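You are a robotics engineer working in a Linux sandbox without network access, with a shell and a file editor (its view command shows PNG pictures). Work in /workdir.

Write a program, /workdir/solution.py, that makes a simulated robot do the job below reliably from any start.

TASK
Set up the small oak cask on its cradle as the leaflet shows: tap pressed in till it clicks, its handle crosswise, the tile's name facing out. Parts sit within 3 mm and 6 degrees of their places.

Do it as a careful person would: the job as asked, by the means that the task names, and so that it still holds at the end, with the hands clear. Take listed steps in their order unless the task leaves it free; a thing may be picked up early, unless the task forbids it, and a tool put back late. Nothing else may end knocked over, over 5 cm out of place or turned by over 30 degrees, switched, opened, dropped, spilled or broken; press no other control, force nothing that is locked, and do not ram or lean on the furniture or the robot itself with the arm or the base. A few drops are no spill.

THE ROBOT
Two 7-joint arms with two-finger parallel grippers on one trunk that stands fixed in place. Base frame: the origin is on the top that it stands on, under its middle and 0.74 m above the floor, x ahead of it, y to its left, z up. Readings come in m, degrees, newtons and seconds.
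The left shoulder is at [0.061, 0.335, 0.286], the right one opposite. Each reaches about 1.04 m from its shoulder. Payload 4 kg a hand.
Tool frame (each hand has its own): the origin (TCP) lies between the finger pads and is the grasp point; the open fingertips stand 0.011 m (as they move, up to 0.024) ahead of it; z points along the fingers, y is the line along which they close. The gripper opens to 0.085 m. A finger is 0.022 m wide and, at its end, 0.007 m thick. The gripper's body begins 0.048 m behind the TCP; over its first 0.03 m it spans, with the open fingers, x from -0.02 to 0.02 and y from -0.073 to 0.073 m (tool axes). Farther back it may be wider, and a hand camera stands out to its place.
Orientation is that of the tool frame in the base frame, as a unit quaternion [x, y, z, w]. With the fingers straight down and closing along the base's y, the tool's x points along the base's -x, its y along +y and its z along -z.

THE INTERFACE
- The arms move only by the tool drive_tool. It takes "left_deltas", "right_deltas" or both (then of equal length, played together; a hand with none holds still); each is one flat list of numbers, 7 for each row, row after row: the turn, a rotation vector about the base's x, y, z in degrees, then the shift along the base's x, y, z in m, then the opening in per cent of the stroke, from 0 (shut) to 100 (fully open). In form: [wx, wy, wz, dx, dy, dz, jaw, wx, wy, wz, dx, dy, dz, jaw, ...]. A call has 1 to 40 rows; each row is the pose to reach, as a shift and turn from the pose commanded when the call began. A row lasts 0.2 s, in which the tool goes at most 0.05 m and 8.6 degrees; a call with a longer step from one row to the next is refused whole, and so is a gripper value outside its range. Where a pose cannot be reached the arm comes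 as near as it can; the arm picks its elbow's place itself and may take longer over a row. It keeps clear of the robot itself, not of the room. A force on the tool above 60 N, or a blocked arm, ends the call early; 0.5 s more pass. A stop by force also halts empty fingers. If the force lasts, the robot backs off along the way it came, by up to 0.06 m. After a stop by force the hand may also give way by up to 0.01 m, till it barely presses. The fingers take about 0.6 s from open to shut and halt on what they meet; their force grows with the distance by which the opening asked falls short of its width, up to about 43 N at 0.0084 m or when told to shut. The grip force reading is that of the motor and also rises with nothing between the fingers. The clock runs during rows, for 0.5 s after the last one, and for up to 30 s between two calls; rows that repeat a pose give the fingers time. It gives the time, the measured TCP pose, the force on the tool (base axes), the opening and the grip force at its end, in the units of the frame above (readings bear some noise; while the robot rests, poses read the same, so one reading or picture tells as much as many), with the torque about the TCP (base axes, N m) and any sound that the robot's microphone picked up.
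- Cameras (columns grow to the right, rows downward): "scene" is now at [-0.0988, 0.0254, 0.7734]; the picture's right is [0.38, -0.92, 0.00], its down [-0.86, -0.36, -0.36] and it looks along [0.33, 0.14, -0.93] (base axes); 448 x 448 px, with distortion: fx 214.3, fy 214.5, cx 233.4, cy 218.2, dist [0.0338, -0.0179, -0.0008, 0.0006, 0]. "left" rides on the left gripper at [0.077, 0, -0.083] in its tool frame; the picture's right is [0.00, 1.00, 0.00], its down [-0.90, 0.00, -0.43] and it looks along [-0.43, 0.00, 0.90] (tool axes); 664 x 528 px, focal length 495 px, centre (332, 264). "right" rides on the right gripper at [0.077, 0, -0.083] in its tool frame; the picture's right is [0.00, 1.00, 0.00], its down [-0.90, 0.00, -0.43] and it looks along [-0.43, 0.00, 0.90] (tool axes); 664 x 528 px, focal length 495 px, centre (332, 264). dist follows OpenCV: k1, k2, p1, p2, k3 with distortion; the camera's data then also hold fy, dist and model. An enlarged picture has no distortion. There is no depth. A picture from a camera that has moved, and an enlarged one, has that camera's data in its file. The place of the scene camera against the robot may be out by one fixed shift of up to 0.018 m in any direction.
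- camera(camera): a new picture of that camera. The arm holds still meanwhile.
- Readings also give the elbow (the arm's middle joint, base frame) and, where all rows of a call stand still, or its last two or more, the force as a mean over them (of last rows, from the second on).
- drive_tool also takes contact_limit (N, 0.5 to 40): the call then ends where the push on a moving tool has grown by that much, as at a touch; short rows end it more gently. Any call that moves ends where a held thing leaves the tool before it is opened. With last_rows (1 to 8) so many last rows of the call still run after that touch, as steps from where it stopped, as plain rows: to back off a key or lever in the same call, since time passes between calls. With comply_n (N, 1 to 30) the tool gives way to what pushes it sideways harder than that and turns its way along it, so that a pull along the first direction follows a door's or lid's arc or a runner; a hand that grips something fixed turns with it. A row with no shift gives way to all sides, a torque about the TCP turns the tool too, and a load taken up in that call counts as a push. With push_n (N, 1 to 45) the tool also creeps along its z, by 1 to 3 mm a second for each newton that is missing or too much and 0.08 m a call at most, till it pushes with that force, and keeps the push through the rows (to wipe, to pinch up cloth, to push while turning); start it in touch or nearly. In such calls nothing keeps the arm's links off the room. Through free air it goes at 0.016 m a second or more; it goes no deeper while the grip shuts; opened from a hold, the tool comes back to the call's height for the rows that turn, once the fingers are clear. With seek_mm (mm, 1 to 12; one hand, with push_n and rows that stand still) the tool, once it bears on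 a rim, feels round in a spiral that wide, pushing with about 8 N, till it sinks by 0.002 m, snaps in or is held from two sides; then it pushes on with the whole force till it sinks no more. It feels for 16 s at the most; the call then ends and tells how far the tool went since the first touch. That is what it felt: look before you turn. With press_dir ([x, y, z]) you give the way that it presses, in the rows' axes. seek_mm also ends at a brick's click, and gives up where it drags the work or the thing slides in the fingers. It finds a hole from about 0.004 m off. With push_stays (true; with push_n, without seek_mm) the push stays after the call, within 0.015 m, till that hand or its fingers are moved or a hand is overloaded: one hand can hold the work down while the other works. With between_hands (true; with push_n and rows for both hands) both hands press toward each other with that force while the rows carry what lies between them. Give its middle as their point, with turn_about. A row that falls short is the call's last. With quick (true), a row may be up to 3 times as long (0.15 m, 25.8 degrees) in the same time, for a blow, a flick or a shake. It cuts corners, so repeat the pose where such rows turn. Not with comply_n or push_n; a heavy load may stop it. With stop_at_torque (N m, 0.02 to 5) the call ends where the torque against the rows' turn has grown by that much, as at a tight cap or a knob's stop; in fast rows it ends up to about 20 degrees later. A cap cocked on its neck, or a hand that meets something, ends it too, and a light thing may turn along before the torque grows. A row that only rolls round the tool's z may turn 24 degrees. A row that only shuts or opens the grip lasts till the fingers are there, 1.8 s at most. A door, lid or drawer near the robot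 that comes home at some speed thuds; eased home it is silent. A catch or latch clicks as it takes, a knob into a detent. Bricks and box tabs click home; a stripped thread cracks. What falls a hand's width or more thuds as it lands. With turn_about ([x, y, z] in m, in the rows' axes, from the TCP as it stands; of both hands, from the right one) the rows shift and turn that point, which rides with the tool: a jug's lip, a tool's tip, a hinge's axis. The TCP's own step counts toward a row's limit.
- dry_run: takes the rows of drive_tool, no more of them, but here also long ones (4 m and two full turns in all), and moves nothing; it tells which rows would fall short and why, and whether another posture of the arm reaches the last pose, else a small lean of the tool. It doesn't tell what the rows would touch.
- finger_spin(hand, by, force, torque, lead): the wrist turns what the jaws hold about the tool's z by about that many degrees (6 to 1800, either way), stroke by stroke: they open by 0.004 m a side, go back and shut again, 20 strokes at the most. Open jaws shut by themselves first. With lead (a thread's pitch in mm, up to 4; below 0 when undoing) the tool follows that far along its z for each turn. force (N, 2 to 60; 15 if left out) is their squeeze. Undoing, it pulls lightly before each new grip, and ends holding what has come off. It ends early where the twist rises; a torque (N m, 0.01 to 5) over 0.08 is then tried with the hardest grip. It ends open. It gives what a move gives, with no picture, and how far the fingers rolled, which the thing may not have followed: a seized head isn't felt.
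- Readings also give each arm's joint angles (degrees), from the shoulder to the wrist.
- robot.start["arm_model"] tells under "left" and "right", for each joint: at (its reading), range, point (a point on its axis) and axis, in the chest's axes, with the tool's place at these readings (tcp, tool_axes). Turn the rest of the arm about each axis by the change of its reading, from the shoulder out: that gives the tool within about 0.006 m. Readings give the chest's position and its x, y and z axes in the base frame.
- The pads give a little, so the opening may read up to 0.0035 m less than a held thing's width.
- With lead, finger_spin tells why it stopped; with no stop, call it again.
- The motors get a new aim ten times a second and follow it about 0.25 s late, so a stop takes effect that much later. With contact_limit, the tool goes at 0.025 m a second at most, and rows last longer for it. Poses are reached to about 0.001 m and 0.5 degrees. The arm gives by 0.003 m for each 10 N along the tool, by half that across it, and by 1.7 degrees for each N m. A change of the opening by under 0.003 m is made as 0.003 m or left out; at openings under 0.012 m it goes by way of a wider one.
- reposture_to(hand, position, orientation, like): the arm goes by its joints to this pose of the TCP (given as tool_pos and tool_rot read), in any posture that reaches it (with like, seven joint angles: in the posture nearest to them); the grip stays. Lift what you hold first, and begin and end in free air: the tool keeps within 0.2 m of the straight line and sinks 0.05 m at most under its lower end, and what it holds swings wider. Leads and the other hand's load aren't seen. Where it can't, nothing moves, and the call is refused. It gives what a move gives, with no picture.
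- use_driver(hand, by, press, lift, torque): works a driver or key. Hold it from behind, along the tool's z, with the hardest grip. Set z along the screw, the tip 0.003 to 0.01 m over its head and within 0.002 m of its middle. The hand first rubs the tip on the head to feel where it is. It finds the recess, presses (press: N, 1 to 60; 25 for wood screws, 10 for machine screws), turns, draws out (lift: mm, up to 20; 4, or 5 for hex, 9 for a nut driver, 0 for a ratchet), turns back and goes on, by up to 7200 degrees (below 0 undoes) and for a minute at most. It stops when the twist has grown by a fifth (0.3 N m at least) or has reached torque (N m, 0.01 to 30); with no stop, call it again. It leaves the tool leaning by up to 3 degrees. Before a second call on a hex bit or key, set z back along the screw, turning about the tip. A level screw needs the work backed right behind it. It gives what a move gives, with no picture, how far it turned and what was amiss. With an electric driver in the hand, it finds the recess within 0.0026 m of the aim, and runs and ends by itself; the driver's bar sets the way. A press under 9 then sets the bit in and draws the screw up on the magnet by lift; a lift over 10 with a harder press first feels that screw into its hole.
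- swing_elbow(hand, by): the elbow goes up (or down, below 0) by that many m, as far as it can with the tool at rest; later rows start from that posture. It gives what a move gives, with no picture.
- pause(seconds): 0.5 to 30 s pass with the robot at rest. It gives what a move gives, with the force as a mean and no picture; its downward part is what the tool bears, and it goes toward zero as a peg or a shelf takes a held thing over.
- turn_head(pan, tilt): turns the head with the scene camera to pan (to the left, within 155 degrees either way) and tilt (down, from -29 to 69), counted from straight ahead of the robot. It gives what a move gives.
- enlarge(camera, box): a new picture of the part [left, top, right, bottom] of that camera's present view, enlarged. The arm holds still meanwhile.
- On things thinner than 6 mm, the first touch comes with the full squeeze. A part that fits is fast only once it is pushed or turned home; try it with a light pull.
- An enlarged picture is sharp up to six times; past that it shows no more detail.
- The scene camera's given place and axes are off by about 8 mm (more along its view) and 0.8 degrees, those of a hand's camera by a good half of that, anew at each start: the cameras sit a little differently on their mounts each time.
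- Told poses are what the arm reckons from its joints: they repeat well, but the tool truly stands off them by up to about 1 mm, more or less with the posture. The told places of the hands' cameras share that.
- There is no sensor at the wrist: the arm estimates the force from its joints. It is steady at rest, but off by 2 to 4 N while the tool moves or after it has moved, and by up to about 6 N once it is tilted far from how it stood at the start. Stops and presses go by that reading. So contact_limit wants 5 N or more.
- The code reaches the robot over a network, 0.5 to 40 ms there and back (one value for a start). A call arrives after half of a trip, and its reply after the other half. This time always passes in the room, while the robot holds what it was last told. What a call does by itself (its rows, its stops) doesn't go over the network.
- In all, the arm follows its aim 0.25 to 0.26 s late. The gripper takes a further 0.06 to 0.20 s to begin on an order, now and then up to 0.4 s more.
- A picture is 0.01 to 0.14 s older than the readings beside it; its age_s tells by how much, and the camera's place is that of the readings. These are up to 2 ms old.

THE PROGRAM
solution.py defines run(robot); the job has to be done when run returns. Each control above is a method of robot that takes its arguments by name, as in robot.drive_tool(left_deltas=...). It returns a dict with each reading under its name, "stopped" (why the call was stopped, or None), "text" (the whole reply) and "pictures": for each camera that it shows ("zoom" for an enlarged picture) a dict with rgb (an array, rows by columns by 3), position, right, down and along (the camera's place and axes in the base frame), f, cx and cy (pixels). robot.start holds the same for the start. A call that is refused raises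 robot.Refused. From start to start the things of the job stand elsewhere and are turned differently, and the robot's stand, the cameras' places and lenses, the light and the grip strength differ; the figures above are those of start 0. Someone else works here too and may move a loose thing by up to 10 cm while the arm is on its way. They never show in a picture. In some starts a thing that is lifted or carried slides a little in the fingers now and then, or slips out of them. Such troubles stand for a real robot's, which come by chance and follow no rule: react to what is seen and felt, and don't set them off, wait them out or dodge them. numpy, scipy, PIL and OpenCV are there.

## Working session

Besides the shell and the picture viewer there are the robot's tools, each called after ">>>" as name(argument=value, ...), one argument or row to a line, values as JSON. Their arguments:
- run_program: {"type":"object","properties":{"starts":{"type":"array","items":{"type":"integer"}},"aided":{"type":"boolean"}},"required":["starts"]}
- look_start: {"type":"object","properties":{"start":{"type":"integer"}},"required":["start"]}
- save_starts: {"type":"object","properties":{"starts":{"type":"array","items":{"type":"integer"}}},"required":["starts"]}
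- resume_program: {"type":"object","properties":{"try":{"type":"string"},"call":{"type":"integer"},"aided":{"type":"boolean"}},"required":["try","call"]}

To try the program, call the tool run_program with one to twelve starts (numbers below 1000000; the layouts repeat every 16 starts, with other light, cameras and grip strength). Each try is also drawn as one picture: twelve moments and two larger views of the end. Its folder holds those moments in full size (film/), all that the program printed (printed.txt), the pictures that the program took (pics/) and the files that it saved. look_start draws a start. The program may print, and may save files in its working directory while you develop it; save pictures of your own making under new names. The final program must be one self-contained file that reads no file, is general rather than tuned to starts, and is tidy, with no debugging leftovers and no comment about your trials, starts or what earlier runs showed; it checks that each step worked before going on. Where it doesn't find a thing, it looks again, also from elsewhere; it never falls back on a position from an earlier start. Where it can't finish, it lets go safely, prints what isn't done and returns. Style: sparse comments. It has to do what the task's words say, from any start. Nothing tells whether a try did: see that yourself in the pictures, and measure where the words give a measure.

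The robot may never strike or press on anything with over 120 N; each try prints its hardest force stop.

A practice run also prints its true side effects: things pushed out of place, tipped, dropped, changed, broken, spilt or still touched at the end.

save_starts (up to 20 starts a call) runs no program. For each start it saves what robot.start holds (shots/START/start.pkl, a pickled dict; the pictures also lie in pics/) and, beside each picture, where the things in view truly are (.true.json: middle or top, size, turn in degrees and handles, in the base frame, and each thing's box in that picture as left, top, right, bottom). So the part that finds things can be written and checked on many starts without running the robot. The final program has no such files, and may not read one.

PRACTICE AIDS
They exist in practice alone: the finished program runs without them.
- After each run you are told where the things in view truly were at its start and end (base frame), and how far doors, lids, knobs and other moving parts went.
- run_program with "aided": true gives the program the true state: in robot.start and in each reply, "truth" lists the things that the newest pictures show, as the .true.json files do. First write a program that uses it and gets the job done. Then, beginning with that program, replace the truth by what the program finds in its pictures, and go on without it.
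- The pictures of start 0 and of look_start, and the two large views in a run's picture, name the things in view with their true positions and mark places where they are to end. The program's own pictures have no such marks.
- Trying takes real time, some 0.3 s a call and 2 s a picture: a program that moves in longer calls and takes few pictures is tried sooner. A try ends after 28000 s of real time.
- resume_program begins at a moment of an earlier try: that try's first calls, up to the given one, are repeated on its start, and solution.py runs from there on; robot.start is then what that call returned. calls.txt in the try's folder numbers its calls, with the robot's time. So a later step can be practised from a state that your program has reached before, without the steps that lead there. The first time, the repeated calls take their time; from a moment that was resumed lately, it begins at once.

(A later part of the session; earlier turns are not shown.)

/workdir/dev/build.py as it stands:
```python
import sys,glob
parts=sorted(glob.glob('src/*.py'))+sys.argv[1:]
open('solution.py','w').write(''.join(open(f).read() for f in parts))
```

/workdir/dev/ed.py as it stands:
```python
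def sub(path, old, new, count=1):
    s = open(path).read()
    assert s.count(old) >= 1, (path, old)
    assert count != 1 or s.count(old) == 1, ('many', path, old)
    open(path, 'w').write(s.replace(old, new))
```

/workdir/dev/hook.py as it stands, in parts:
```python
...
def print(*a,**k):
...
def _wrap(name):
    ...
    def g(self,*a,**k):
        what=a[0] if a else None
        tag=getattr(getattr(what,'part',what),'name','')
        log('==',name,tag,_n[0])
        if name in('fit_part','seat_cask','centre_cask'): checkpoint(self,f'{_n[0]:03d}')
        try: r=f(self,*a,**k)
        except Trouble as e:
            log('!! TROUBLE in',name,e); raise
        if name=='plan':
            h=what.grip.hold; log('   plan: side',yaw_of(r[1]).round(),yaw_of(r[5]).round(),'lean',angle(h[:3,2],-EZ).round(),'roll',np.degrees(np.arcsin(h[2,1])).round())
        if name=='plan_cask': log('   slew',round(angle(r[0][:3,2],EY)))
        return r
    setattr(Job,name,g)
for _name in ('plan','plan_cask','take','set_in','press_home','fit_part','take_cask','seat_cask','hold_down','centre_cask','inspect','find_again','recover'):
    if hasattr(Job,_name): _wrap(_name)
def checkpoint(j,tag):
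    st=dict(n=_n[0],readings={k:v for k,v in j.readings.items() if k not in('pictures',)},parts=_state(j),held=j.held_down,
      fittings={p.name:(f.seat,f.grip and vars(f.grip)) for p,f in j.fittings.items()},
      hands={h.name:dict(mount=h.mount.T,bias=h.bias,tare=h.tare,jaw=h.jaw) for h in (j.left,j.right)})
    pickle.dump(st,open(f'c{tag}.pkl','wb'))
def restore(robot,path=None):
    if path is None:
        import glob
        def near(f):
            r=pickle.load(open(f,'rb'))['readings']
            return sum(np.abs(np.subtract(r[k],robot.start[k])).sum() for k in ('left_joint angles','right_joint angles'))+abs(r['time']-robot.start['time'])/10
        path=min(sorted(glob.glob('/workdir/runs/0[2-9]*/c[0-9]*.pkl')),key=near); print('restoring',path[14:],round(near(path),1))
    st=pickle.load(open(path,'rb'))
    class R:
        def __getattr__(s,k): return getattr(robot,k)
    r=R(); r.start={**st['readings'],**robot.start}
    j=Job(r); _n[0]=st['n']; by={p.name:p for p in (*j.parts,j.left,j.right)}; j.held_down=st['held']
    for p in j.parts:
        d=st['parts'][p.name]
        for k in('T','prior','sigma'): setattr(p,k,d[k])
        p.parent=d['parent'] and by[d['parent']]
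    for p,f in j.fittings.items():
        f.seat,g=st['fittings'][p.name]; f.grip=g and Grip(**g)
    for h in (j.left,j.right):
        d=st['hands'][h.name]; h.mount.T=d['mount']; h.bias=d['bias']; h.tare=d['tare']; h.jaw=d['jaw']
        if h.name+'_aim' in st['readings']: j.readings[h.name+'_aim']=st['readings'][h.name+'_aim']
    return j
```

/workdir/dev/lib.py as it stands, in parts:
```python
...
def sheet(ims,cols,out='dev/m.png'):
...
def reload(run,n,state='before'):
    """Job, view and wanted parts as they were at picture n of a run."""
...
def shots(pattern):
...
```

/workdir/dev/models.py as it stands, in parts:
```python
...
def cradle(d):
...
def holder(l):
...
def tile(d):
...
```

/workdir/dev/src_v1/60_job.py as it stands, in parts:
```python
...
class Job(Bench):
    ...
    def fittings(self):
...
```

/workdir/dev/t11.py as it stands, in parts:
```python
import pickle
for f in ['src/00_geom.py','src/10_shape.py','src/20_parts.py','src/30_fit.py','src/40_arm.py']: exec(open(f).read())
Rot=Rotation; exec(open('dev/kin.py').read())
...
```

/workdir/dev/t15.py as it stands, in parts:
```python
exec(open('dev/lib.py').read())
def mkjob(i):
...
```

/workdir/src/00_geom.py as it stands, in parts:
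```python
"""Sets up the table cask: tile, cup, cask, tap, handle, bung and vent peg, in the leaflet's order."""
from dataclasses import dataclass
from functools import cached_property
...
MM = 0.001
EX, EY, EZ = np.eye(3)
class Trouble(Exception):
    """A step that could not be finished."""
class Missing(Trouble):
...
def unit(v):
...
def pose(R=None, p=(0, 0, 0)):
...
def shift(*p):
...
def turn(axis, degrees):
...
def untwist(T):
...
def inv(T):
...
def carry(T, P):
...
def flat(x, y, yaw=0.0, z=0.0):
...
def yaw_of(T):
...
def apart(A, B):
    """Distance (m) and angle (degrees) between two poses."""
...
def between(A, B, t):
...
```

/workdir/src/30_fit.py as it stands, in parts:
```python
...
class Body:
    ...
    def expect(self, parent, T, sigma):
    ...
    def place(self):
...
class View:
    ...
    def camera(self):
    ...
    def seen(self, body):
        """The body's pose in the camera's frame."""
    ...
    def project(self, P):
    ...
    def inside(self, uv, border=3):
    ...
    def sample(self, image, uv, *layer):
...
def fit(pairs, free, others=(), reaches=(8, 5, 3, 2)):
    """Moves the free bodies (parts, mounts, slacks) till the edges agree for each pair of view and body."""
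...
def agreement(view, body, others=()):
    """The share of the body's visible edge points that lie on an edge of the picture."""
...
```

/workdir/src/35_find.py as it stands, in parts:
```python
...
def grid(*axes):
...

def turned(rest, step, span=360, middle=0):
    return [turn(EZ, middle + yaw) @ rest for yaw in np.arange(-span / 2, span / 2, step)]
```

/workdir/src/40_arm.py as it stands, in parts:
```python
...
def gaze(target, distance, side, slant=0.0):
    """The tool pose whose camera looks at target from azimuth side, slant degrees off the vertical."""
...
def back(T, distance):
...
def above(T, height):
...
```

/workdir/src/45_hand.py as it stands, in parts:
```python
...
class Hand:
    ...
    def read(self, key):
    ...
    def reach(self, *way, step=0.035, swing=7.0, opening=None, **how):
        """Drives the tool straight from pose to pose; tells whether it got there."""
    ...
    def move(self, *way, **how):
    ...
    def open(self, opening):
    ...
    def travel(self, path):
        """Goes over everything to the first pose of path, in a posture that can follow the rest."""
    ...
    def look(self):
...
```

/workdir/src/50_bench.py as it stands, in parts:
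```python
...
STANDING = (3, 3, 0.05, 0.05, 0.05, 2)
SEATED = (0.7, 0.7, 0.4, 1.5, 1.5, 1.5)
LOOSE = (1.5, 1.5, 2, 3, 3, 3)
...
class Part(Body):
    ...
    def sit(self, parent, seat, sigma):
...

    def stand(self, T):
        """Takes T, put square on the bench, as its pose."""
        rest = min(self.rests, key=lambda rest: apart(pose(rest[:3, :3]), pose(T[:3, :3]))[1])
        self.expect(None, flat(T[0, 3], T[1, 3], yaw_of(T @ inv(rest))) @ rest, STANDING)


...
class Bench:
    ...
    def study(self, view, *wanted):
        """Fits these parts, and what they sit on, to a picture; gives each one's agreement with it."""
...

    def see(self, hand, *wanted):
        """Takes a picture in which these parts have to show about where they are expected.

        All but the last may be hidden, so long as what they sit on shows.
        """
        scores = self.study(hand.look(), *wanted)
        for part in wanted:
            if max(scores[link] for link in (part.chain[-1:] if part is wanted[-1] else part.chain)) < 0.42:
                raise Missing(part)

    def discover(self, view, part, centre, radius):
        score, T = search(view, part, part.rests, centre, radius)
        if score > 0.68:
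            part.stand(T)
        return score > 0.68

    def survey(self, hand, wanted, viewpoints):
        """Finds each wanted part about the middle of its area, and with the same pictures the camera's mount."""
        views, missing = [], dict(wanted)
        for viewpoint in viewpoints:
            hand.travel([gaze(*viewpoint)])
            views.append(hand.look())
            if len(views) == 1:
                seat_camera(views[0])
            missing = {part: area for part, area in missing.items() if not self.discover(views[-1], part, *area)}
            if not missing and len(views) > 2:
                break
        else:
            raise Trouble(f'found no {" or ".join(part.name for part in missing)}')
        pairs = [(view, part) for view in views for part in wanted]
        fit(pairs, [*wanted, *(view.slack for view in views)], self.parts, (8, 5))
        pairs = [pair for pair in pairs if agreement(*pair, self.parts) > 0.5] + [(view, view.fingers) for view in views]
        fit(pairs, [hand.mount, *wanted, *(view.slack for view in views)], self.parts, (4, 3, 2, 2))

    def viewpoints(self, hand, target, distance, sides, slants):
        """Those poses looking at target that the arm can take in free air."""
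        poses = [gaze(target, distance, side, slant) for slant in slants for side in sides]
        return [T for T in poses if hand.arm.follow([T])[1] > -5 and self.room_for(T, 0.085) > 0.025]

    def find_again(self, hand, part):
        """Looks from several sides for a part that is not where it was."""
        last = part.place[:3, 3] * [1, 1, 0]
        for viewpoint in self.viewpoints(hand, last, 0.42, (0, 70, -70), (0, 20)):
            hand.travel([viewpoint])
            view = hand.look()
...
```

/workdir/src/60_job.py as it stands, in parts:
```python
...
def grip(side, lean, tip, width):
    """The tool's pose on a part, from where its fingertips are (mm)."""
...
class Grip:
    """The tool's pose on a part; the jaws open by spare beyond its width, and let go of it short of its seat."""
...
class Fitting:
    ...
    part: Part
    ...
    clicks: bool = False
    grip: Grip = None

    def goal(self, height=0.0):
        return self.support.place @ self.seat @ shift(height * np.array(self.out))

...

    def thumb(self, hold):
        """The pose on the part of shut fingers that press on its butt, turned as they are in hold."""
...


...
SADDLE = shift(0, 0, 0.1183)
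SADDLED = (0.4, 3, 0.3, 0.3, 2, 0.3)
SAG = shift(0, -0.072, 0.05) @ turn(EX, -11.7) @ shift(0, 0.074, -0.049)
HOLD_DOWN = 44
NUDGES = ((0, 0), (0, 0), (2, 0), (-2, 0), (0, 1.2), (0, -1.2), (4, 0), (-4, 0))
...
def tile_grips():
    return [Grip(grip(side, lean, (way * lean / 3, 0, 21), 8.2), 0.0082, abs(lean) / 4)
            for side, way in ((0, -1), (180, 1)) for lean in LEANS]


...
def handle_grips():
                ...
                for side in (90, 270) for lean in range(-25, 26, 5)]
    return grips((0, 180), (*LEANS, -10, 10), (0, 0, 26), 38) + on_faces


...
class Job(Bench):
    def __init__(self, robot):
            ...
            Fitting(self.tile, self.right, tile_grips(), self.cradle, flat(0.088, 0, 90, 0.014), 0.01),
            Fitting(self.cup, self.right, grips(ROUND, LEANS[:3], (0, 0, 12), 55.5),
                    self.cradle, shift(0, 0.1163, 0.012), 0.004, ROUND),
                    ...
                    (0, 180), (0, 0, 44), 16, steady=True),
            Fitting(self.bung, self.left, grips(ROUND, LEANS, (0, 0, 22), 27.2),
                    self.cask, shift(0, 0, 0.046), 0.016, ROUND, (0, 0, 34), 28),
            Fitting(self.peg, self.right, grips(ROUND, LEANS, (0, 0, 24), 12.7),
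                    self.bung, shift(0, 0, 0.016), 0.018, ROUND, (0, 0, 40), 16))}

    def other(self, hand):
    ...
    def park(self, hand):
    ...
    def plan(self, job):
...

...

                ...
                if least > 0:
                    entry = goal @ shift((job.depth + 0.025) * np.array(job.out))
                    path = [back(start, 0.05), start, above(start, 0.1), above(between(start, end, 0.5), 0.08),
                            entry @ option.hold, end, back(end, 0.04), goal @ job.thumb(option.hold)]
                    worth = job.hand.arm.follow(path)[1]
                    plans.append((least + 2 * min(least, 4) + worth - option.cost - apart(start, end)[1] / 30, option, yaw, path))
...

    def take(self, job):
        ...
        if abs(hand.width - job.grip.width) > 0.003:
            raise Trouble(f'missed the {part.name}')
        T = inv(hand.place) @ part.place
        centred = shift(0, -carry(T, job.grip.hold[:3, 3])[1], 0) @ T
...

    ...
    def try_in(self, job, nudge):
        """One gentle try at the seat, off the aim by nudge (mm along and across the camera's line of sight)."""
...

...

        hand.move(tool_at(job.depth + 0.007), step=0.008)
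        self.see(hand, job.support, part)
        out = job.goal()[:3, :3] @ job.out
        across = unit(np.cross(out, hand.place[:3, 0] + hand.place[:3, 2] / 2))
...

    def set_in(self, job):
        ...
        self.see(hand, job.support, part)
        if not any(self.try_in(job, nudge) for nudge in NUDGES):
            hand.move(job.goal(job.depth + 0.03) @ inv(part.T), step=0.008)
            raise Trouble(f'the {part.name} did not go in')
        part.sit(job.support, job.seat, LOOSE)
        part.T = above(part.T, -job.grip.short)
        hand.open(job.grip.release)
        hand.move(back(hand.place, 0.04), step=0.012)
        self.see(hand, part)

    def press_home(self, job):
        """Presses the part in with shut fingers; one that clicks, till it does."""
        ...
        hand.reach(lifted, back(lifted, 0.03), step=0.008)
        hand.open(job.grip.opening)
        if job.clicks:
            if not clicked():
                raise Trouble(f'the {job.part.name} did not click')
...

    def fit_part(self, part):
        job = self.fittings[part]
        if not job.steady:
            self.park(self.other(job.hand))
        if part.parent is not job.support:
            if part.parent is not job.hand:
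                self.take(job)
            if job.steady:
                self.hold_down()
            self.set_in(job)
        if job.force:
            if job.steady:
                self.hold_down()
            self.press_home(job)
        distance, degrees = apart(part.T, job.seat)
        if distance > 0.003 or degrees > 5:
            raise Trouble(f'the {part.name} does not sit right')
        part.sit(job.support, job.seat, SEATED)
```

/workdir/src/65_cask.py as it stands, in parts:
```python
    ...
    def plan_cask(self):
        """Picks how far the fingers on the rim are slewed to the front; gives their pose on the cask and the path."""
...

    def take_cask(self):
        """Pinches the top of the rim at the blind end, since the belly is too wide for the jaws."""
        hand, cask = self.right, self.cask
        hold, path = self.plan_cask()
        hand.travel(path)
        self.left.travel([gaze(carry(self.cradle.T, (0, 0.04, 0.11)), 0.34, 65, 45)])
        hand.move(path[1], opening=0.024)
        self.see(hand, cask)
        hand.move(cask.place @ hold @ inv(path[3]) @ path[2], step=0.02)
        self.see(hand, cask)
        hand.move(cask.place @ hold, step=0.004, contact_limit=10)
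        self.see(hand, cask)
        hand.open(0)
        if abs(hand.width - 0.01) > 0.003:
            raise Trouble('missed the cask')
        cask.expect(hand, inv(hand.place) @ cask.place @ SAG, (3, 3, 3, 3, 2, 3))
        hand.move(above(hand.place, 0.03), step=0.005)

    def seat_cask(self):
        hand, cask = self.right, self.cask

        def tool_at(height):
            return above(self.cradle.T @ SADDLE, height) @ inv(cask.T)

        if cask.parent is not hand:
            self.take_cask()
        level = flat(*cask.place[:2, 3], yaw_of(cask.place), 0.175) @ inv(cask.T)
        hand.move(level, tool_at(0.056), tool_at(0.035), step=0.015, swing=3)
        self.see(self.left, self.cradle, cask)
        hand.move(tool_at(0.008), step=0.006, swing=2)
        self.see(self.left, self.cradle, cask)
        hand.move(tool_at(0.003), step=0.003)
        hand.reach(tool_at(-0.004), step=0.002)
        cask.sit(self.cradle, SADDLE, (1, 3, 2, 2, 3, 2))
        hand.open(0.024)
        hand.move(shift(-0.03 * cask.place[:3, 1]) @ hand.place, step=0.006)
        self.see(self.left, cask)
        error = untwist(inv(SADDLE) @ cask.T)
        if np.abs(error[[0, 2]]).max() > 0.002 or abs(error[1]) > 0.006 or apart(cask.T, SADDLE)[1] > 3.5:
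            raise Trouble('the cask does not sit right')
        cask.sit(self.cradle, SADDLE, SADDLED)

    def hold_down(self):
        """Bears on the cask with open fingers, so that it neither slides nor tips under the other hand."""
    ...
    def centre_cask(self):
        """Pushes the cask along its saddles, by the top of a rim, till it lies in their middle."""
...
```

>>> resume_program(
  try="022_start55",
  call=51,
)

```text
start 55: the program ran to its end; ended at 151 s after 20 calls; force stops 0; side effects: none; picture: runs/025_start55/film.png
truly, at the start (base frame, m): cask cradle middle [0.256, 0.203, 0.042], turned 90.0 degrees; name tile middle [0.167, -0.083, 0.034], turned 89.0 degrees; drip cup middle [0.304, -0.044, 0.015], turned 69.0 degrees; small oak cask middle [0.053, 0.16, 0.074], turned -159.0 degrees; tap handle middle [0.198, 0.466, 0.032], turned 127.0 degrees; cask bung middle [0.165, 0.51, 0.031], turned 127.0 degrees; vent peg middle [0.169, -0.008, 0.033], turned 89.0 degrees; wooden tap middle [0.248, 0.401, 0.028], turned -143.0 degrees; tile holder middle [0.168, -0.053, 0.012], turned 89.0 degrees; tap holder middle [0.21, 0.45, 0.012], turned 127.0 degrees
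truly, at the end (base frame, m): cask cradle middle [0.256, 0.203, 0.042], turned 90.0 degrees; name tile middle [0.324, 0.171, 0.034], turned 90.0 degrees; drip cup middle [0.235, 0.287, 0.027], turned 70.0 degrees; small oak cask middle [0.235, 0.172, 0.118], turned -180.0 degrees; tap handle middle [0.198, 0.466, 0.032], turned 127.0 degrees; cask bung middle [0.165, 0.51, 0.031], turned 127.0 degrees; vent peg middle [0.169, -0.008, 0.033], turned 89.0 degrees; tile holder middle [0.168, -0.053, 0.012], turned 89.0 degrees; cask chock middle [0.052, 0.16, 0.02], turned 111.0 degrees; tap holder middle [0.21, 0.45, 0.012], turned 127.0 degrees
restoring 022_start55/c051.pkl 0.0
```

>>> resume_program(
  try="022_start47",
  call=52,
)

```text
start 47: the program ran to its end; ended at 151 s after 20 calls; force stops 0; side effects: none; picture: runs/026_start47/film.png
truly, at the start (base frame, m): cask cradle middle [0.306, 0.253, 0.042], turned 90.0 degrees; name tile middle [0.132, -0.07, 0.034], turned 95.0 degrees; drip cup middle [0.225, 0.01, 0.015], turned 67.0 degrees; small oak cask middle [0.11, 0.17, 0.074], turned 158.0 degrees; tap handle middle [0.32, 0.534, 0.032], turned 70.0 degrees; vent peg middle [0.125, 0.005, 0.033], turned 95.0 degrees; wooden tap middle [0.291, 0.457, 0.028], turned 160.0 degrees; tap holder middle [0.313, 0.516, 0.012], turned 70.0 degrees; tile holder middle [0.129, -0.04, 0.012], turned 95.0 degrees; cask chock middle [0.11, 0.17, 0.02], turned 68.0 degrees
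truly, at the end (base frame, m): cask cradle middle [0.306, 0.253, 0.042], turned 90.0 degrees; name tile middle [0.373, 0.221, 0.034], turned 90.0 degrees; drip cup middle [0.285, 0.337, 0.027], turned 64.0 degrees; small oak cask middle [0.285, 0.221, 0.118], turned -180.0 degrees; cask bung middle [0.338, 0.586, 0.031], turned 70.0 degrees; vent peg middle [0.125, 0.005, 0.033], turned 95.0 degrees; cask chock middle [0.109, 0.169, 0.02], turned 68.0 degrees; tile holder middle [0.129, -0.04, 0.012], turned 95.0 degrees; tap holder middle [0.313, 0.516, 0.012], turned 70.0 degrees
restoring 022_start47/c052.pkl 0.0
```

>>> resume_program(
  try="022_start56",
  call=51,
)

```text
start 56: the program ran to its end; ended at 148 s after 20 calls; force stops 0; side effects: none; picture: runs/027_start56/film.png
truly, at the start (base frame, m): cask cradle middle [0.256, 0.103, 0.042], turned 90.0 degrees; name tile middle [0.128, -0.191, 0.034], turned 74.0 degrees; drip cup middle [0.297, -0.136, 0.015], turned 106.0 degrees; small oak cask middle [0.061, 0.172, 0.074], turned -158.0 degrees; tap handle middle [0.274, 0.403, 0.032], turned 128.0 degrees; cask bung middle [0.241, 0.447, 0.031], turned 128.0 degrees; vent peg middle [0.149, -0.119, 0.033], turned 74.0 degrees; wooden tap middle [0.324, 0.338, 0.028], turned -142.0 degrees; tap holder middle [0.286, 0.387, 0.012], turned 128.0 degrees; tile holder middle [0.137, -0.162, 0.012], turned 74.0 degrees
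truly, at the end (base frame, m): cask cradle middle [0.256, 0.103, 0.042], turned 90.0 degrees; name tile middle [0.323, 0.07, 0.034], turned 90.0 degrees; drip cup middle [0.235, 0.187, 0.027], turned 108.0 degrees; small oak cask middle [0.235, 0.072, 0.118], turned 180.0 degrees; tap handle middle [0.274, 0.403, 0.032], turned 128.0 degrees; cask bung middle [0.241, 0.447, 0.031], turned 128.0 degrees; vent peg middle [0.149, -0.119, 0.033], turned 74.0 degrees; wooden tap middle [0.324, 0.338, 0.028], turned -142.0 degrees; tile holder middle [0.137, -0.162, 0.012], turned 74.0 degrees; cask chock middle [0.062, 0.172, 0.02], turned 112.0 degrees; tap holder middle [0.286, 0.387, 0.012], turned 128.0 degrees
restoring 022_start56/c051.pkl 0.0
```

```bash
cd /workdir && python3 dev/t22.py '02[3-7]*'; python3 dev/lg.py 023_start41 59 70 J | cut -c1-190; python3 dev/mont.py dev/m.png 2 0.9 $(ls runs/023_start41/v*.jpg | tail -1) $(ls runs/023_start41/pics/*left*.png | tail -1)
```

```text
023_start41 9 slew 30 g 54.1 w ['9.9', '9.9', '9.3', '0.0'] dFz -2.6 rel 0.0 [-14.5  -5.8   4.9]
024_start39 7 slew 30 g 45.1 w ['10.0', '10.0', '10.0', '10.0'] dFz -5.9 rel 5.1 [-0.2 -0.  -0.1]
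025_start55 7 slew 30 g 52.4 w ['9.9', '9.9', '9.2', '9.2'] dFz -5.4 rel 4.4 [-0.4  0.  -0.2]
026_start47 15 slew 55 g 43.1 w ['9.9', '9.9', '9.9', '9.9'] dFz -4.1 rel 6.7 [-0.  -0.1  0. ]
027_start56 8 slew 15 g 49.8 w ['9.9', '9.9', '9.9', '9.9'] dFz -5.7 rel 4.6 [-0.  -0.1  0.1]
 59 drive r [89.5 65.8 122 ] F [0.4 -0.5 0.5] [4.2 0.3 2.2] w 24.0 g 0.0 J [26 77 -10 137 -92 79 124]
60 see r
 cask 0.68 moved [-0.3 0.6 -0 0 -0 0.1 ]
 61 drive r [89.8 65.9 121.7] F [0.5 -0.5 0.6] [3.2 2.8 0.3] w 9.9 g 54.1 J [26 77 -10 137 -91 80 124]
 62 drive r [90.4 66.2 151.4] F [0.4 -0.4 0.5] [3.0 2.0 -2.3] w 9.9 g 53.8 J [25 72 -11 139 -92 79 121]
 63 drive r [293.3 25.3 196.2] F [0.4 -0.4 0.5] [5.4 2.3 -2.0] w 9.3 g 53.7 J [9 67 -6 111 -71 96 93]
64 see l
 cask 0.55 moved [-6.3 -9.0 -18.2 -14.4 -5.8 4.9] inhand [21.7 78.0 67.8]
 65 drive r [296.7 22.2 167.8] F [0.4 -0.4 0.5] [4.4 0.5 2.8] w 0.0 g 40.3 J [4 84 -14 106 -70 99 102] STOP stopped in row 11 (right hand): the held thing left the tool; the commanded pose i
!! TROUBLE in seat_cask the right hand was stopped on its way
PRINT the right hand was stopped on its way
```

View /workdir/dev/m.png

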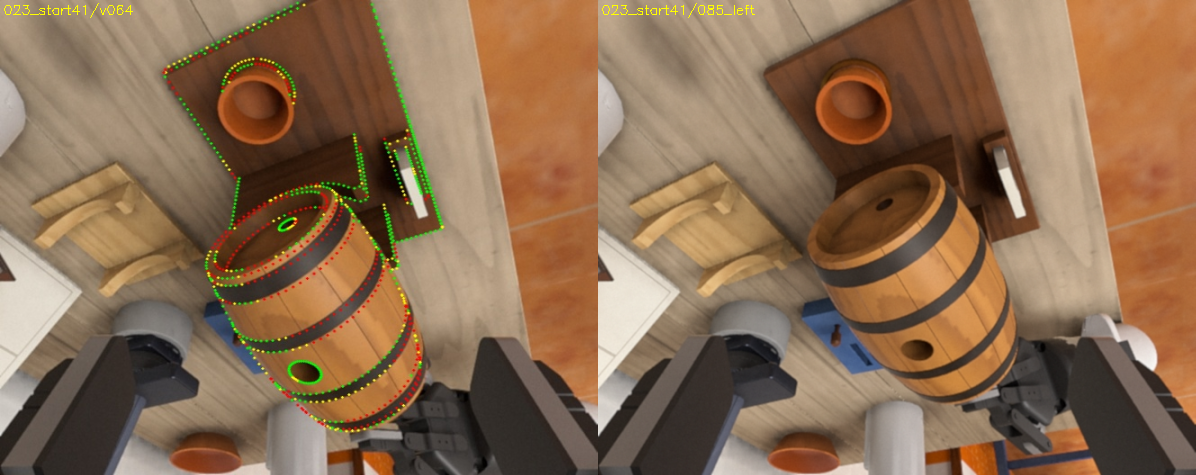

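```bash
cd /workdir && cat > dev/t23.py <<'EOF'
exec(open('dev/lib.py').read())
def face(v,tile,side):
    x,z=np.meshgrid(np.arange(-28,28,0.25)*-side,np.arange(40,0,-0.25))
    P=np.stack([x,0*x+4.05*side,z],-1)*MM
    uv=v.project(carry(tile.place,P)).astype(np.float32)
    eye=carry(inv(tile.place),v.camera[:3,3])-[0,0,.02]
    return cv2.remap(v.rgb,uv,None,cv2.INTER_LINEAR)[...,::-1],unit(eye)[1]*side,v.inside(uv).all()
ims=[];seen=set()
for run,n,s in shots('022_start4[2-5]'):
    j,v,w=reload(run,n,'after')
    if j.tile.held: continue
    for side in (-1,1):
        im,c,ok=face(v,j.tile,side)
        key=(run,side,j.tile.parent.name,round(c*3))
        if c>0.3 and ok and key not in seen:
            seen.add(key); im=np.ascontiguousarray(im); cv2.putText(im,f'{run[-2:]} {n} {side} {c:.2f}',(0,12),0,0.45,(0,255,255)); ims.append(im)
sheet(ims[:18],6)
EOF
python3 dev/t23.py
```

```text
(no output)
```

View /workdir/dev/m.png

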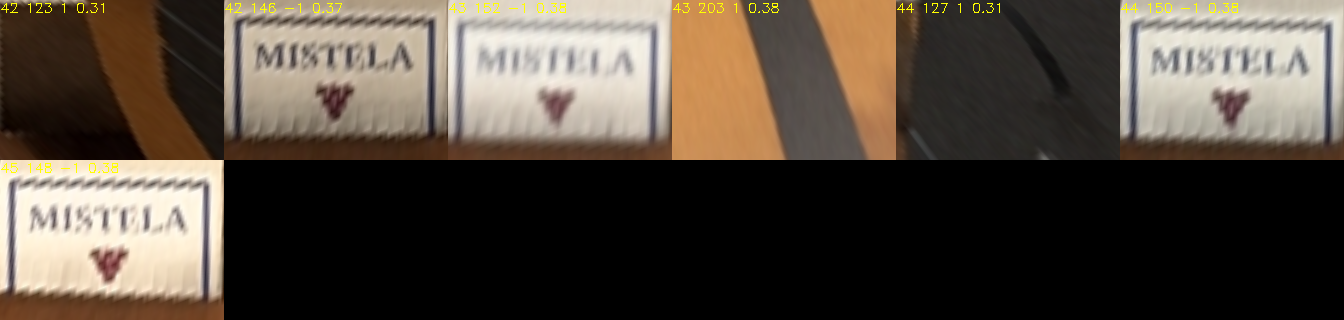

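```bash
cd /workdir && cat > /tmp/ed6.py <<'EOF'
exec(open('dev/ed.py').read())
B='src/50_bench.py'; J='src/60_job.py'; C='src/65_cask.py'
s=open(B).read()
a=s.index("    def see(self"); b=s.index("    def discover(")
s=s[:a]+'''    def see(self, hand, *wanted, on=None):
        """Takes a picture in which these parts have to show about where they are expected, and what they go on."""
        scores = self.study(hand.look(), *filter(None, (on, *wanted)))
        if on and max(scores[link] for link in on.chain) < 0.42:
            raise Missing(on)
        for part in wanted:
            if scores[part] < 0.42:
                raise Missing(part)

'''+s[b:]
s=s[:s.index("    def find_again(")].rstrip('\n')+'\n'
open(B,'w').write(s)
sub(B,"""        fit(pairs, [hand.mount, *wanted, *(view.slack for view in views)], self.parts, (4, 3, 2, 2))
""","""        fit(pairs, [hand.mount, *wanted, *(view.slack for view in views)], self.parts, (4, 3, 2, 2))
        for part in wanted:
            self.face_round(part, views)

    def face_round(self, holder, views):
        \"\"\"Turns a holder end for end where the parts in it then agree better with the pictures.\"\"\"
        def score(T):
            holder.stand(T)
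            return sum(agreement(view, part, self.parts) for view in views for part in self.parts if part.parent is holder)

        holder.stand(max((holder.T, holder.T @ turn(EZ, 180)), key=score))
""")
sub(B,"""    def stand(self, T):
        \"\"\"Takes T, put square on the bench, as its pose.\"\"\"""","""    def come_loose(self):
        self.expect(None, self.place, LOOSE)

    def stand(self, T):
        \"\"\"Takes T, put square on the bench, as its pose.\"\"\"""")
sub('src/35_find.py',"def turned(",'''def printed(view, tile):
    """Whether the tile's -y face, which the view has to show, bears the name."""
    face = grid(np.arange(-20, 20, 0.5), [-4.05], np.arange(15, 33, 0.5)) * MM
    dark, light = np.percentile(view.sample(view.soft[..., 1], view.project(carry(tile.place, face))), (5, 80))
    return dark < 0.82 * light


def turned(''')

sub(J,"(way * lean / 3, 0, 21)","(way * lean / 3, 0, 18)")
sub(J,"(0, 0, 26), 38)","(0, 0, 23), 38)")
sub(J,"(0, 0, 12), 55.5)","(0, 0, 10), 55.5)")
sub(J,"(0, 0, 22), 27.2)","(0, 0, 20), 27.2)")
sub(J,"(0, 0, 24), 12.7)","(0, 0, 22), 12.7)")
sub(J,"    grip: Grip = None\n","    grip: Grip = None\n    source: np.ndarray = None\n")
sub(J,"""    def thumb(self, hold):""","""    def way_in(self, option, goal):
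        \"\"\"The tool's poses from above the seat till the part is pressed home.\"\"\"
        end = above(goal, option.short) @ option.hold
        entry = goal @ shift((self.depth + 0.025) * np.array(self.out)) @ option.hold
        return [entry, end, back(end, 0.04), goal @ self.thumb(option.hold)]

    def thumb(self, hold):""")
sub(J,"""                    entry = goal @ shift((job.depth + 0.025) * np.array(job.out))
                    path = [back(start, 0.05), start, above(start, 0.1), above(between(start, end, 0.5), 0.08),
                            entry @ option.hold, end, back(end, 0.04), goal @ job.thumb(option.hold)]
""","""                    path = [back(start, 0.05), start, above(start, 0.1), above(between(start, end, 0.5), 0.08),
                            *job.way_in(option, goal)]
""")
sub(J,"""            raise Trouble(f'missed the {part.name}')
        T =""","""            hand.open(job.grip.opening)
            raise Trouble(f'missed the {part.name}')
        job.source, T = part.place,""")
sub(J,"        self.see(hand, job.support, part)\n","        self.see(hand, part, on=job.support)\n",2)
sub(J,"""        if not any(self.try_in(job, nudge) for nudge in NUDGES):
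            hand.move(job.goal(job.depth + 0.03) @ inv(part.T), step=0.008)
            raise Trouble(f'the {part.name} did not go in')
""","""        try:
            if not any(self.try_in(job, nudge) for nudge in NUDGES):
                raise Trouble(f'the {part.name} did not go in')
        except Trouble:
            if hand.width > job.grip.width / 2:
                hand.reach(job.goal(job.depth + 0.03) @ inv(part.T), step=0.008)
            raise
""")
s=open(J).read(); s=s[:s.index("    def fit_part(")]+'''    def fit_part(self, part):
        job, in_hand = self.fittings[part], part.held
        if not job.steady:
            self.park(self.other(job.hand))
        if part.parent is not job.support:
            if not in_hand:
                self.take(job)
            if job.steady:
                self.hold_down()
            if in_hand:
                job.hand.travel([above(T, 0.03) for T in job.way_in(job.grip, job.goal())])
            self.set_in(job)
        if job.force:
            if job.steady:
                self.hold_down()
            self.press_home(job)
        self.confirm(job)

    def confirm(self, job):
        distance, degrees = apart(job.part.T, job.seat)
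        if distance > 0.003 or degrees > 5:
            job.part.come_loose()
            raise Trouble(f'the {job.part.name} does not sit right')
        job.part.sit(job.support, job.seat, SEATED)

    def read_tile(self):
        """Finds out which face of the tile bears the name."""
        tile = self.tile
        for _ in range(2):
            facing = yaw_of(tile.place) - 90
            sides = facing + np.array([0, 25, -25, 50, -50])
            for viewpoint in self.viewpoints(self.right, carry(tile.place, 0.024 * EZ), 0.24, sides, (40, 30))[:1]:
                self.right.travel([viewpoint])
                view = self.right.look()
                if self.study(view, tile)[tile] < 0.42:
                    raise Missing(tile)
                if printed(view, tile):
                    return
            tile.expect(tile.parent, tile.T @ turn(EZ, 180), SEATED)
        raise Trouble('saw no name on the tile')

'''
open(J,'w').write(s)
sub(J,"SAG = shift(0, -0.072, 0.05) @ turn(EX, -11.7) @ shift(0, 0.074, -0.049)","RIM = shift(0, -0.072, 0.05)\nSAG = RIM @ turn(EX, -11.7) @ shift(0, 0.074, -0.049)")

s=open(C).read(); a=s.index("    def take_cask"); b=s.index("    def hold_down")
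s=s[:a]+'''    def take_cask(self):
        """Pinches the top of the rim at the blind end, since the belly is too wide for the jaws."""
        hand, cask = self.right, self.cask
        hold, path = self.plan_cask()
        hand.open(0.024)
        hand.travel(path)
        self.left.travel([gaze(carry(self.cradle.T, (0, 0.04, 0.11)), 0.34, 65, 45)])
        hand.move(path[1])
        self.see(hand, cask)
        hand.move(cask.place @ hold @ inv(path[3]) @ path[2], step=0.02)
        self.see(hand, cask)
        try:
            hand.move(cask.place @ hold, step=0.004, contact_limit=10)
            self.see(hand, cask)
            hand.open(0)
            if abs(hand.width - 0.01) > 0.003:
                raise Trouble('missed the cask')
        except Trouble:
            self.leave_rim()
            raise
        cask.expect(hand, inv(hand.place) @ cask.place @ SAG, (3, 3, 3, 3, 2, 3))

    def leave_rim(self):
        self.right.open(0.024)
        self.right.reach(shift(-0.03 * self.cask.place[:3, 1]) @ self.right.place, step=0.006)

    def carry_cask(self):
        hand, cask, hang = self.right, self.cask, self.cask.T

        def tool_at(height):
            # Levering up a cask that has sunk in the pinch would work it out; the saddles level it instead.
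            sunk = max(-np.degrees(untwist(inv(hang) @ cask.T)[3]) - 2, 0)
            return above(self.cradle.T @ SADDLE, height) @ inv(cask.T @ RIM @ turn(EX, sunk) @ inv(RIM))

        level = flat(*cask.place[:2, 3], yaw_of(cask.place), 0.175) @ inv(cask.T)
        hand.move(above(hand.place, 0.03), step=0.005)
        hand.move(level, tool_at(0.056), tool_at(0.035), step=0.015, swing=3)
        self.study(self.left.look(), self.cradle, cask)
        hand.move(tool_at(0.008), step=0.006, swing=2)
        self.study(self.left.look(), self.cradle, cask)
        hand.move(tool_at(0.003), step=0.003)
        hand.reach(tool_at(-0.004), step=0.002)

    def seat_cask(self):
        cask = self.cask
        if cask.parent is not self.cradle:
            self.take_cask()
            try:
                self.carry_cask()
            finally:
                cask.sit(self.cradle, SADDLE, (1, 3, 2, 2, 3, 2))
                self.leave_rim()
            self.see(self.left, cask)
        error = untwist(inv(SADDLE) @ cask.T)
        if np.abs(error[[0, 2]]).max() > 0.002 or abs(error[1]) > 0.006 or apart(cask.T, SADDLE)[1] > 3.5:
            cask.come_loose()
            raise Trouble('the cask does not sit right')
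        cask.sit(self.cradle, SADDLE, SADDLED)

'''+s[b:]
open(C,'w').write(s)
open('src/70_run.py','w').write('''
    # ------------------------------------------------------------ troubles

    def spot(self, view, part, last):
        """Whether the view shows the part where it was, in its seat, or lying about."""
        places = [(part.parent, part.T)]
        if part in self.fittings:
            places.append((self.fittings[part].support, self.fittings[part].seat))
        elif part is self.cask:
            places.append((self.cradle, SADDLE))
        for parent, T in places:
            part.expect(parent, T, LOOSE if part.parent else STANDING)
            if self.study(view, part)[part] > 0.65:
                return True
        part.expect(*places[0], LOOSE if places[0][0] else STANDING)
        return self.discover(view, part, last, 0.16) and self.study(view, part)[part] > 0.65

    def find_again(self, part):
        """Looks from several sides for a part, and for what it sits on."""
        last = part.place[:3, 3] * [1, 1, 0]
        hand = self.left if last[1] > 0.3 else self.right
        for viewpoint in self.viewpoints(hand, last, 0.42, (0, 70, -70), (0, 20)):
            hand.travel([viewpoint])
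            view = hand.look()
            if all(self.spot(view, link, last) for link in part.chain):
                return self.park(hand)
        raise Trouble(f'lost the {part.name}')

    def recover(self, trouble):
        """Takes the hands out of the way, and looks for whatever has been moved or dropped."""
        lost = trouble.part if isinstance(trouble, Missing) and not trouble.part.held else None
        for part, job in self.fittings.items():
            if part.held and job.hand.width < job.grip.width / 2:
                part.come_loose()
                lost = part
        if apart(self.cask.T, SADDLE)[0] > 0.006 and self.cask.parent is self.cradle:
            lost = self.cask
        self.park(self.left)
        self.park(self.right)
        if lost:
            self.find_again(lost)

    def insist(self, step, *arguments):
        for _ in range(4):
            try:
                return step(*arguments)
            except Trouble as trouble:
                print(f'Trying again: {trouble}.')
                self.recover(trouble)
        return step(*arguments)

    def put_back(self, job):
        part, hand = job.part, job.hand
        hand.travel([above(job.source, 0.04) @ inv(part.T)])
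        self.study(hand.look(), part)
        hand.reach(job.source @ inv(part.T), step=0.004, contact_limit=8)
        hand.open(job.grip.release)
        hand.reach(back(hand.place, 0.04), step=0.012)

    def withdraw(self):
        """Puts whatever is held back where it came from, and takes the hands away."""
        for job in self.fittings.values():
            if job.part.held and job.hand.width > job.grip.width / 2:
                with suppress(Trouble):
                    self.park(self.other(job.hand))
                    self.put_back(job)
        for hand in (self.left, self.right):
            with suppress(Trouble):
                self.park(hand)

    def check_all(self):
        for part, job in self.fittings.items():
            if part.parent is not job.support:
                self.fit_part(part)
        self.centre_cask()
        self.see(self.left, *self.fittings)
        for job in self.fittings.values():
            self.confirm(job)


def run(robot):
    job = Job(robot)
    steps = [('finding the parts', job.look_round),
             ('finding the name on the tile', job.read_tile),
             ('the tile', job.fit_part, job.tile),
             ('the cup', job.fit_part, job.cup),
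             ('the cask', job.seat_cask),
             ('the tap', job.fit_part, job.tap),
             ('the handle', job.fit_part, job.handle),
             ('centring the cask', job.centre_cask),
             ('the bung', job.fit_part, job.bung),
             ('the vent peg', job.fit_part, job.peg),
             ('the last check', job.check_all)]
    try:
        while steps:
            job.insist(*steps[0][1:])
            del steps[0]
        print('The cask is set up.')
    except (Trouble, robot.Refused) as trouble:
        print(f'Gave up, since {trouble}. Not done: {", ".join(name for name, *_ in steps)}.')
    job.withdraw()
''')
sub('src/00_geom.py',"from dataclasses","from contextlib import suppress\nfrom dataclasses")
sub('dev/hook.py',"'find_again','recover')","'find_again','recover','read_tile','carry_cask','check_all','put_back')")
sub('dev/hook.py',"fittings={p.name:(f.seat,f.grip and vars(f.grip))","extra={p.name:(f.source,f.clicks,f.force) for p,f in j.fittings.items()},fittings={p.name:(f.seat,f.grip and vars(f.grip))")
sub('dev/hook.py',"f.grip=g and Grip(**g)\n","f.grip=g and Grip(**g)\n        if 'extra' in st: f.source,f.clicks,f.force=st['extra'][p.name]\n")
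sub('dev/hook.py',"if name in('fit_part','seat_cask','centre_cask'):","if name in('fit_part','seat_cask','centre_cask','set_in','recover'):")
EOF
python3 /tmp/ed6.py && grep -n "job.source, T" -A3 src/60_job.py && python3 dev/t15.py $(seq 0 15) | sed -E 's/\| cask.*\| ndle/| ndle/'
```

```text
187:        job.source, T = part.place, inv(hand.place) @ part.place
188-        centred = shift(0, -carry(T, job.grip.hold[:3, 3])[1], 0) @ T
189-        part.expect(hand, centred, HELD)
190-        hand.move(above(hand.place, 0.025), step=0.006)
0 tile 103>90 L15 8/23 8/6 w15 | cup 65>60 L15 14/21 15/30 w15 | ndle 17>-0 L15 15/21 21/2 w15 | bung 47>60 L15 11/30 8/30 w15 |  peg 103>90 13/25 6/29 w15
1 tile 58>90 L15 8/28 8/6 w15 | cup 62>60 16/30 17/18 w15 | ndle 110>90 13/30 17/16 w15 | bung 110>120 14/30 10/30 w15 |  peg 58>60 13/30 6/29 w15
2 tile 127>90 10/19 10/16 w15 | cup -98>-90 16/30 17/18 w15 | ndle 111>90 13/30 17/16 w15 | bung 111>120 14/30 10/30 w15 |  peg 7>-0 13/16 6/29 w15
3 tile 73>90 10/30 10/16 w15 | cup 111>120 16/30 17/18 w15 | ndle 96>90 L15 11/30 17/29 w12 | bung 66>60 L15 11/30 8/30 w15 |  peg 103>90 13/30 6/29 w15
4 tile 76>90 L15 8/30 8/6 w15 | cup 127>120 16/16 17/18 w15 | ndle 107>90 13/30 17/16 w9 | bung 107>120 14/30 10/30 w15 |  peg 76>90 13/30 6/29 w15
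5 tile 101>90 10/30 10/16 w8 | cup 68>60 16/25 17/18 w15 | ndle 119>90 L30 8/23 17/29 w3 | bung 29>30 L15 11/30 6/30 w15 |  peg 101>90 13/30 6/29 w15
6 tile 114>90 L15 8/28 8/6 w9 | cup 128>120 16/29 17/18 w15 | ndle 61>90 L10 12/30 17/26 w8 | bung 61>60 14/30 10/30 w15 |  peg 114>120 13/22 6/29 w9
7 tile 88>90 10/30 10/16 w10 | cup 69>60 16/30 17/18 w15 | ndle 37>-0 L15 15/21 21/2 w14 | bung 67>60 L15 11/30 8/30 w15 |  peg 118>120 13/30 6/29 w15
8 tile 74>90 L30 5/18 5/5 w15 | cup 106>120 16/30 17/18 w15 | ndle 128>90 L10 12/30 17/6 w3 | bung 38>30 L15 11/30 6/30 w15 |  peg 104>90 L15 11/24 5/26 w15
9 tile 86>90 L15 8/13 8/6 w15 | cup -53>-60 16/28 17/18 w15 | ndle 115>90 13/30 17/16 w14 | bung -95>-90 14/30 11/30 w15 |  peg 116>120 13/22 6/29 w15
10 tile 110>90 L30 5/18 5/5 w10 | cup 103>90 16/30 17/28 w15 | ndle -55>90 L15 11/30 17/29 w3 | bung 35>30 L15 11/30 6/30 w15 |  peg 80>90 L15 11/25 5/26 w15
11 tile 96>90 10/29 10/16 w10 | cup 96>90 16/20 17/28 w11 | ndle 109>90 13/30 17/16 w8 | bung 109>120 14/30 10/30 w15 |  peg 156>150 13/18 6/29 w15
12 tile 115>90 L15 8/30 8/6 w8 | cup 124>120 16/30 17/18 w15 | ndle 59>90 13/30 17/16 w9 | bung 59>60 14/30 10/30 w15 |  peg 115>120 13/30 6/29 w8
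13 tile 67>90 L15 8/30 8/6 w15 | cup 102>90 16/30 17/28 w15 | ndle 95>90 L10 12/30 17/26 w7 | bung 95>90 14/30 11/30 w12 |  peg 67>60 13/16 6/29 w15
14 tile 84>90 L15 8/17 8/6 w15 | cup -63>-60 16/28 17/18 w15 | ndle 111>90 L15 11/30 17/29 w5 | bung 51>60 L15 11/30 8/30 w15 |  peg 144>150 13/16 6/29 w15
15 tile 95>90 10/26 10/16 w11 | cup 67>60 16/17 17/18 w11 | ndle 70>90 13/30 17/16 w8 | bung 70>60 14/30 10/30 w15 |  peg -175>180 13/21 6/29 w15
```

```bash
cd /workdir && cat > /tmp/ed7.py <<'EOF'
exec(open('dev/ed.py').read())
sub('src/65_cask.py',"""                self.carry_cask()
            finally:""","""                self.carry_cask()
            except Trouble:
                if self.right.width > 0.005:
                    self.right.reach(above(self.right.place, -0.1), step=0.005, contact_limit=5)
                raise
            finally:""")
sub('src/70_run.py',"part.expect(parent, T, LOOSE if part.parent else STANDING)","part.expect(parent, T, LOOSE if parent else STANDING)")
s=open('dev/hook.py').read()
open('dev/build.py','w').write('''import sys,glob
parts=sorted(glob.glob('src/*.py'))+sys.argv[1:]
open('solution.py','w').write(''.join(open(f).read() for f in parts))
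compile(open('solution.py').read(),'solution.py','exec')
''')
EOF
python3 /tmp/ed7.py && python3 dev/build.py dev/hook.py
```

```text
(no output)
```

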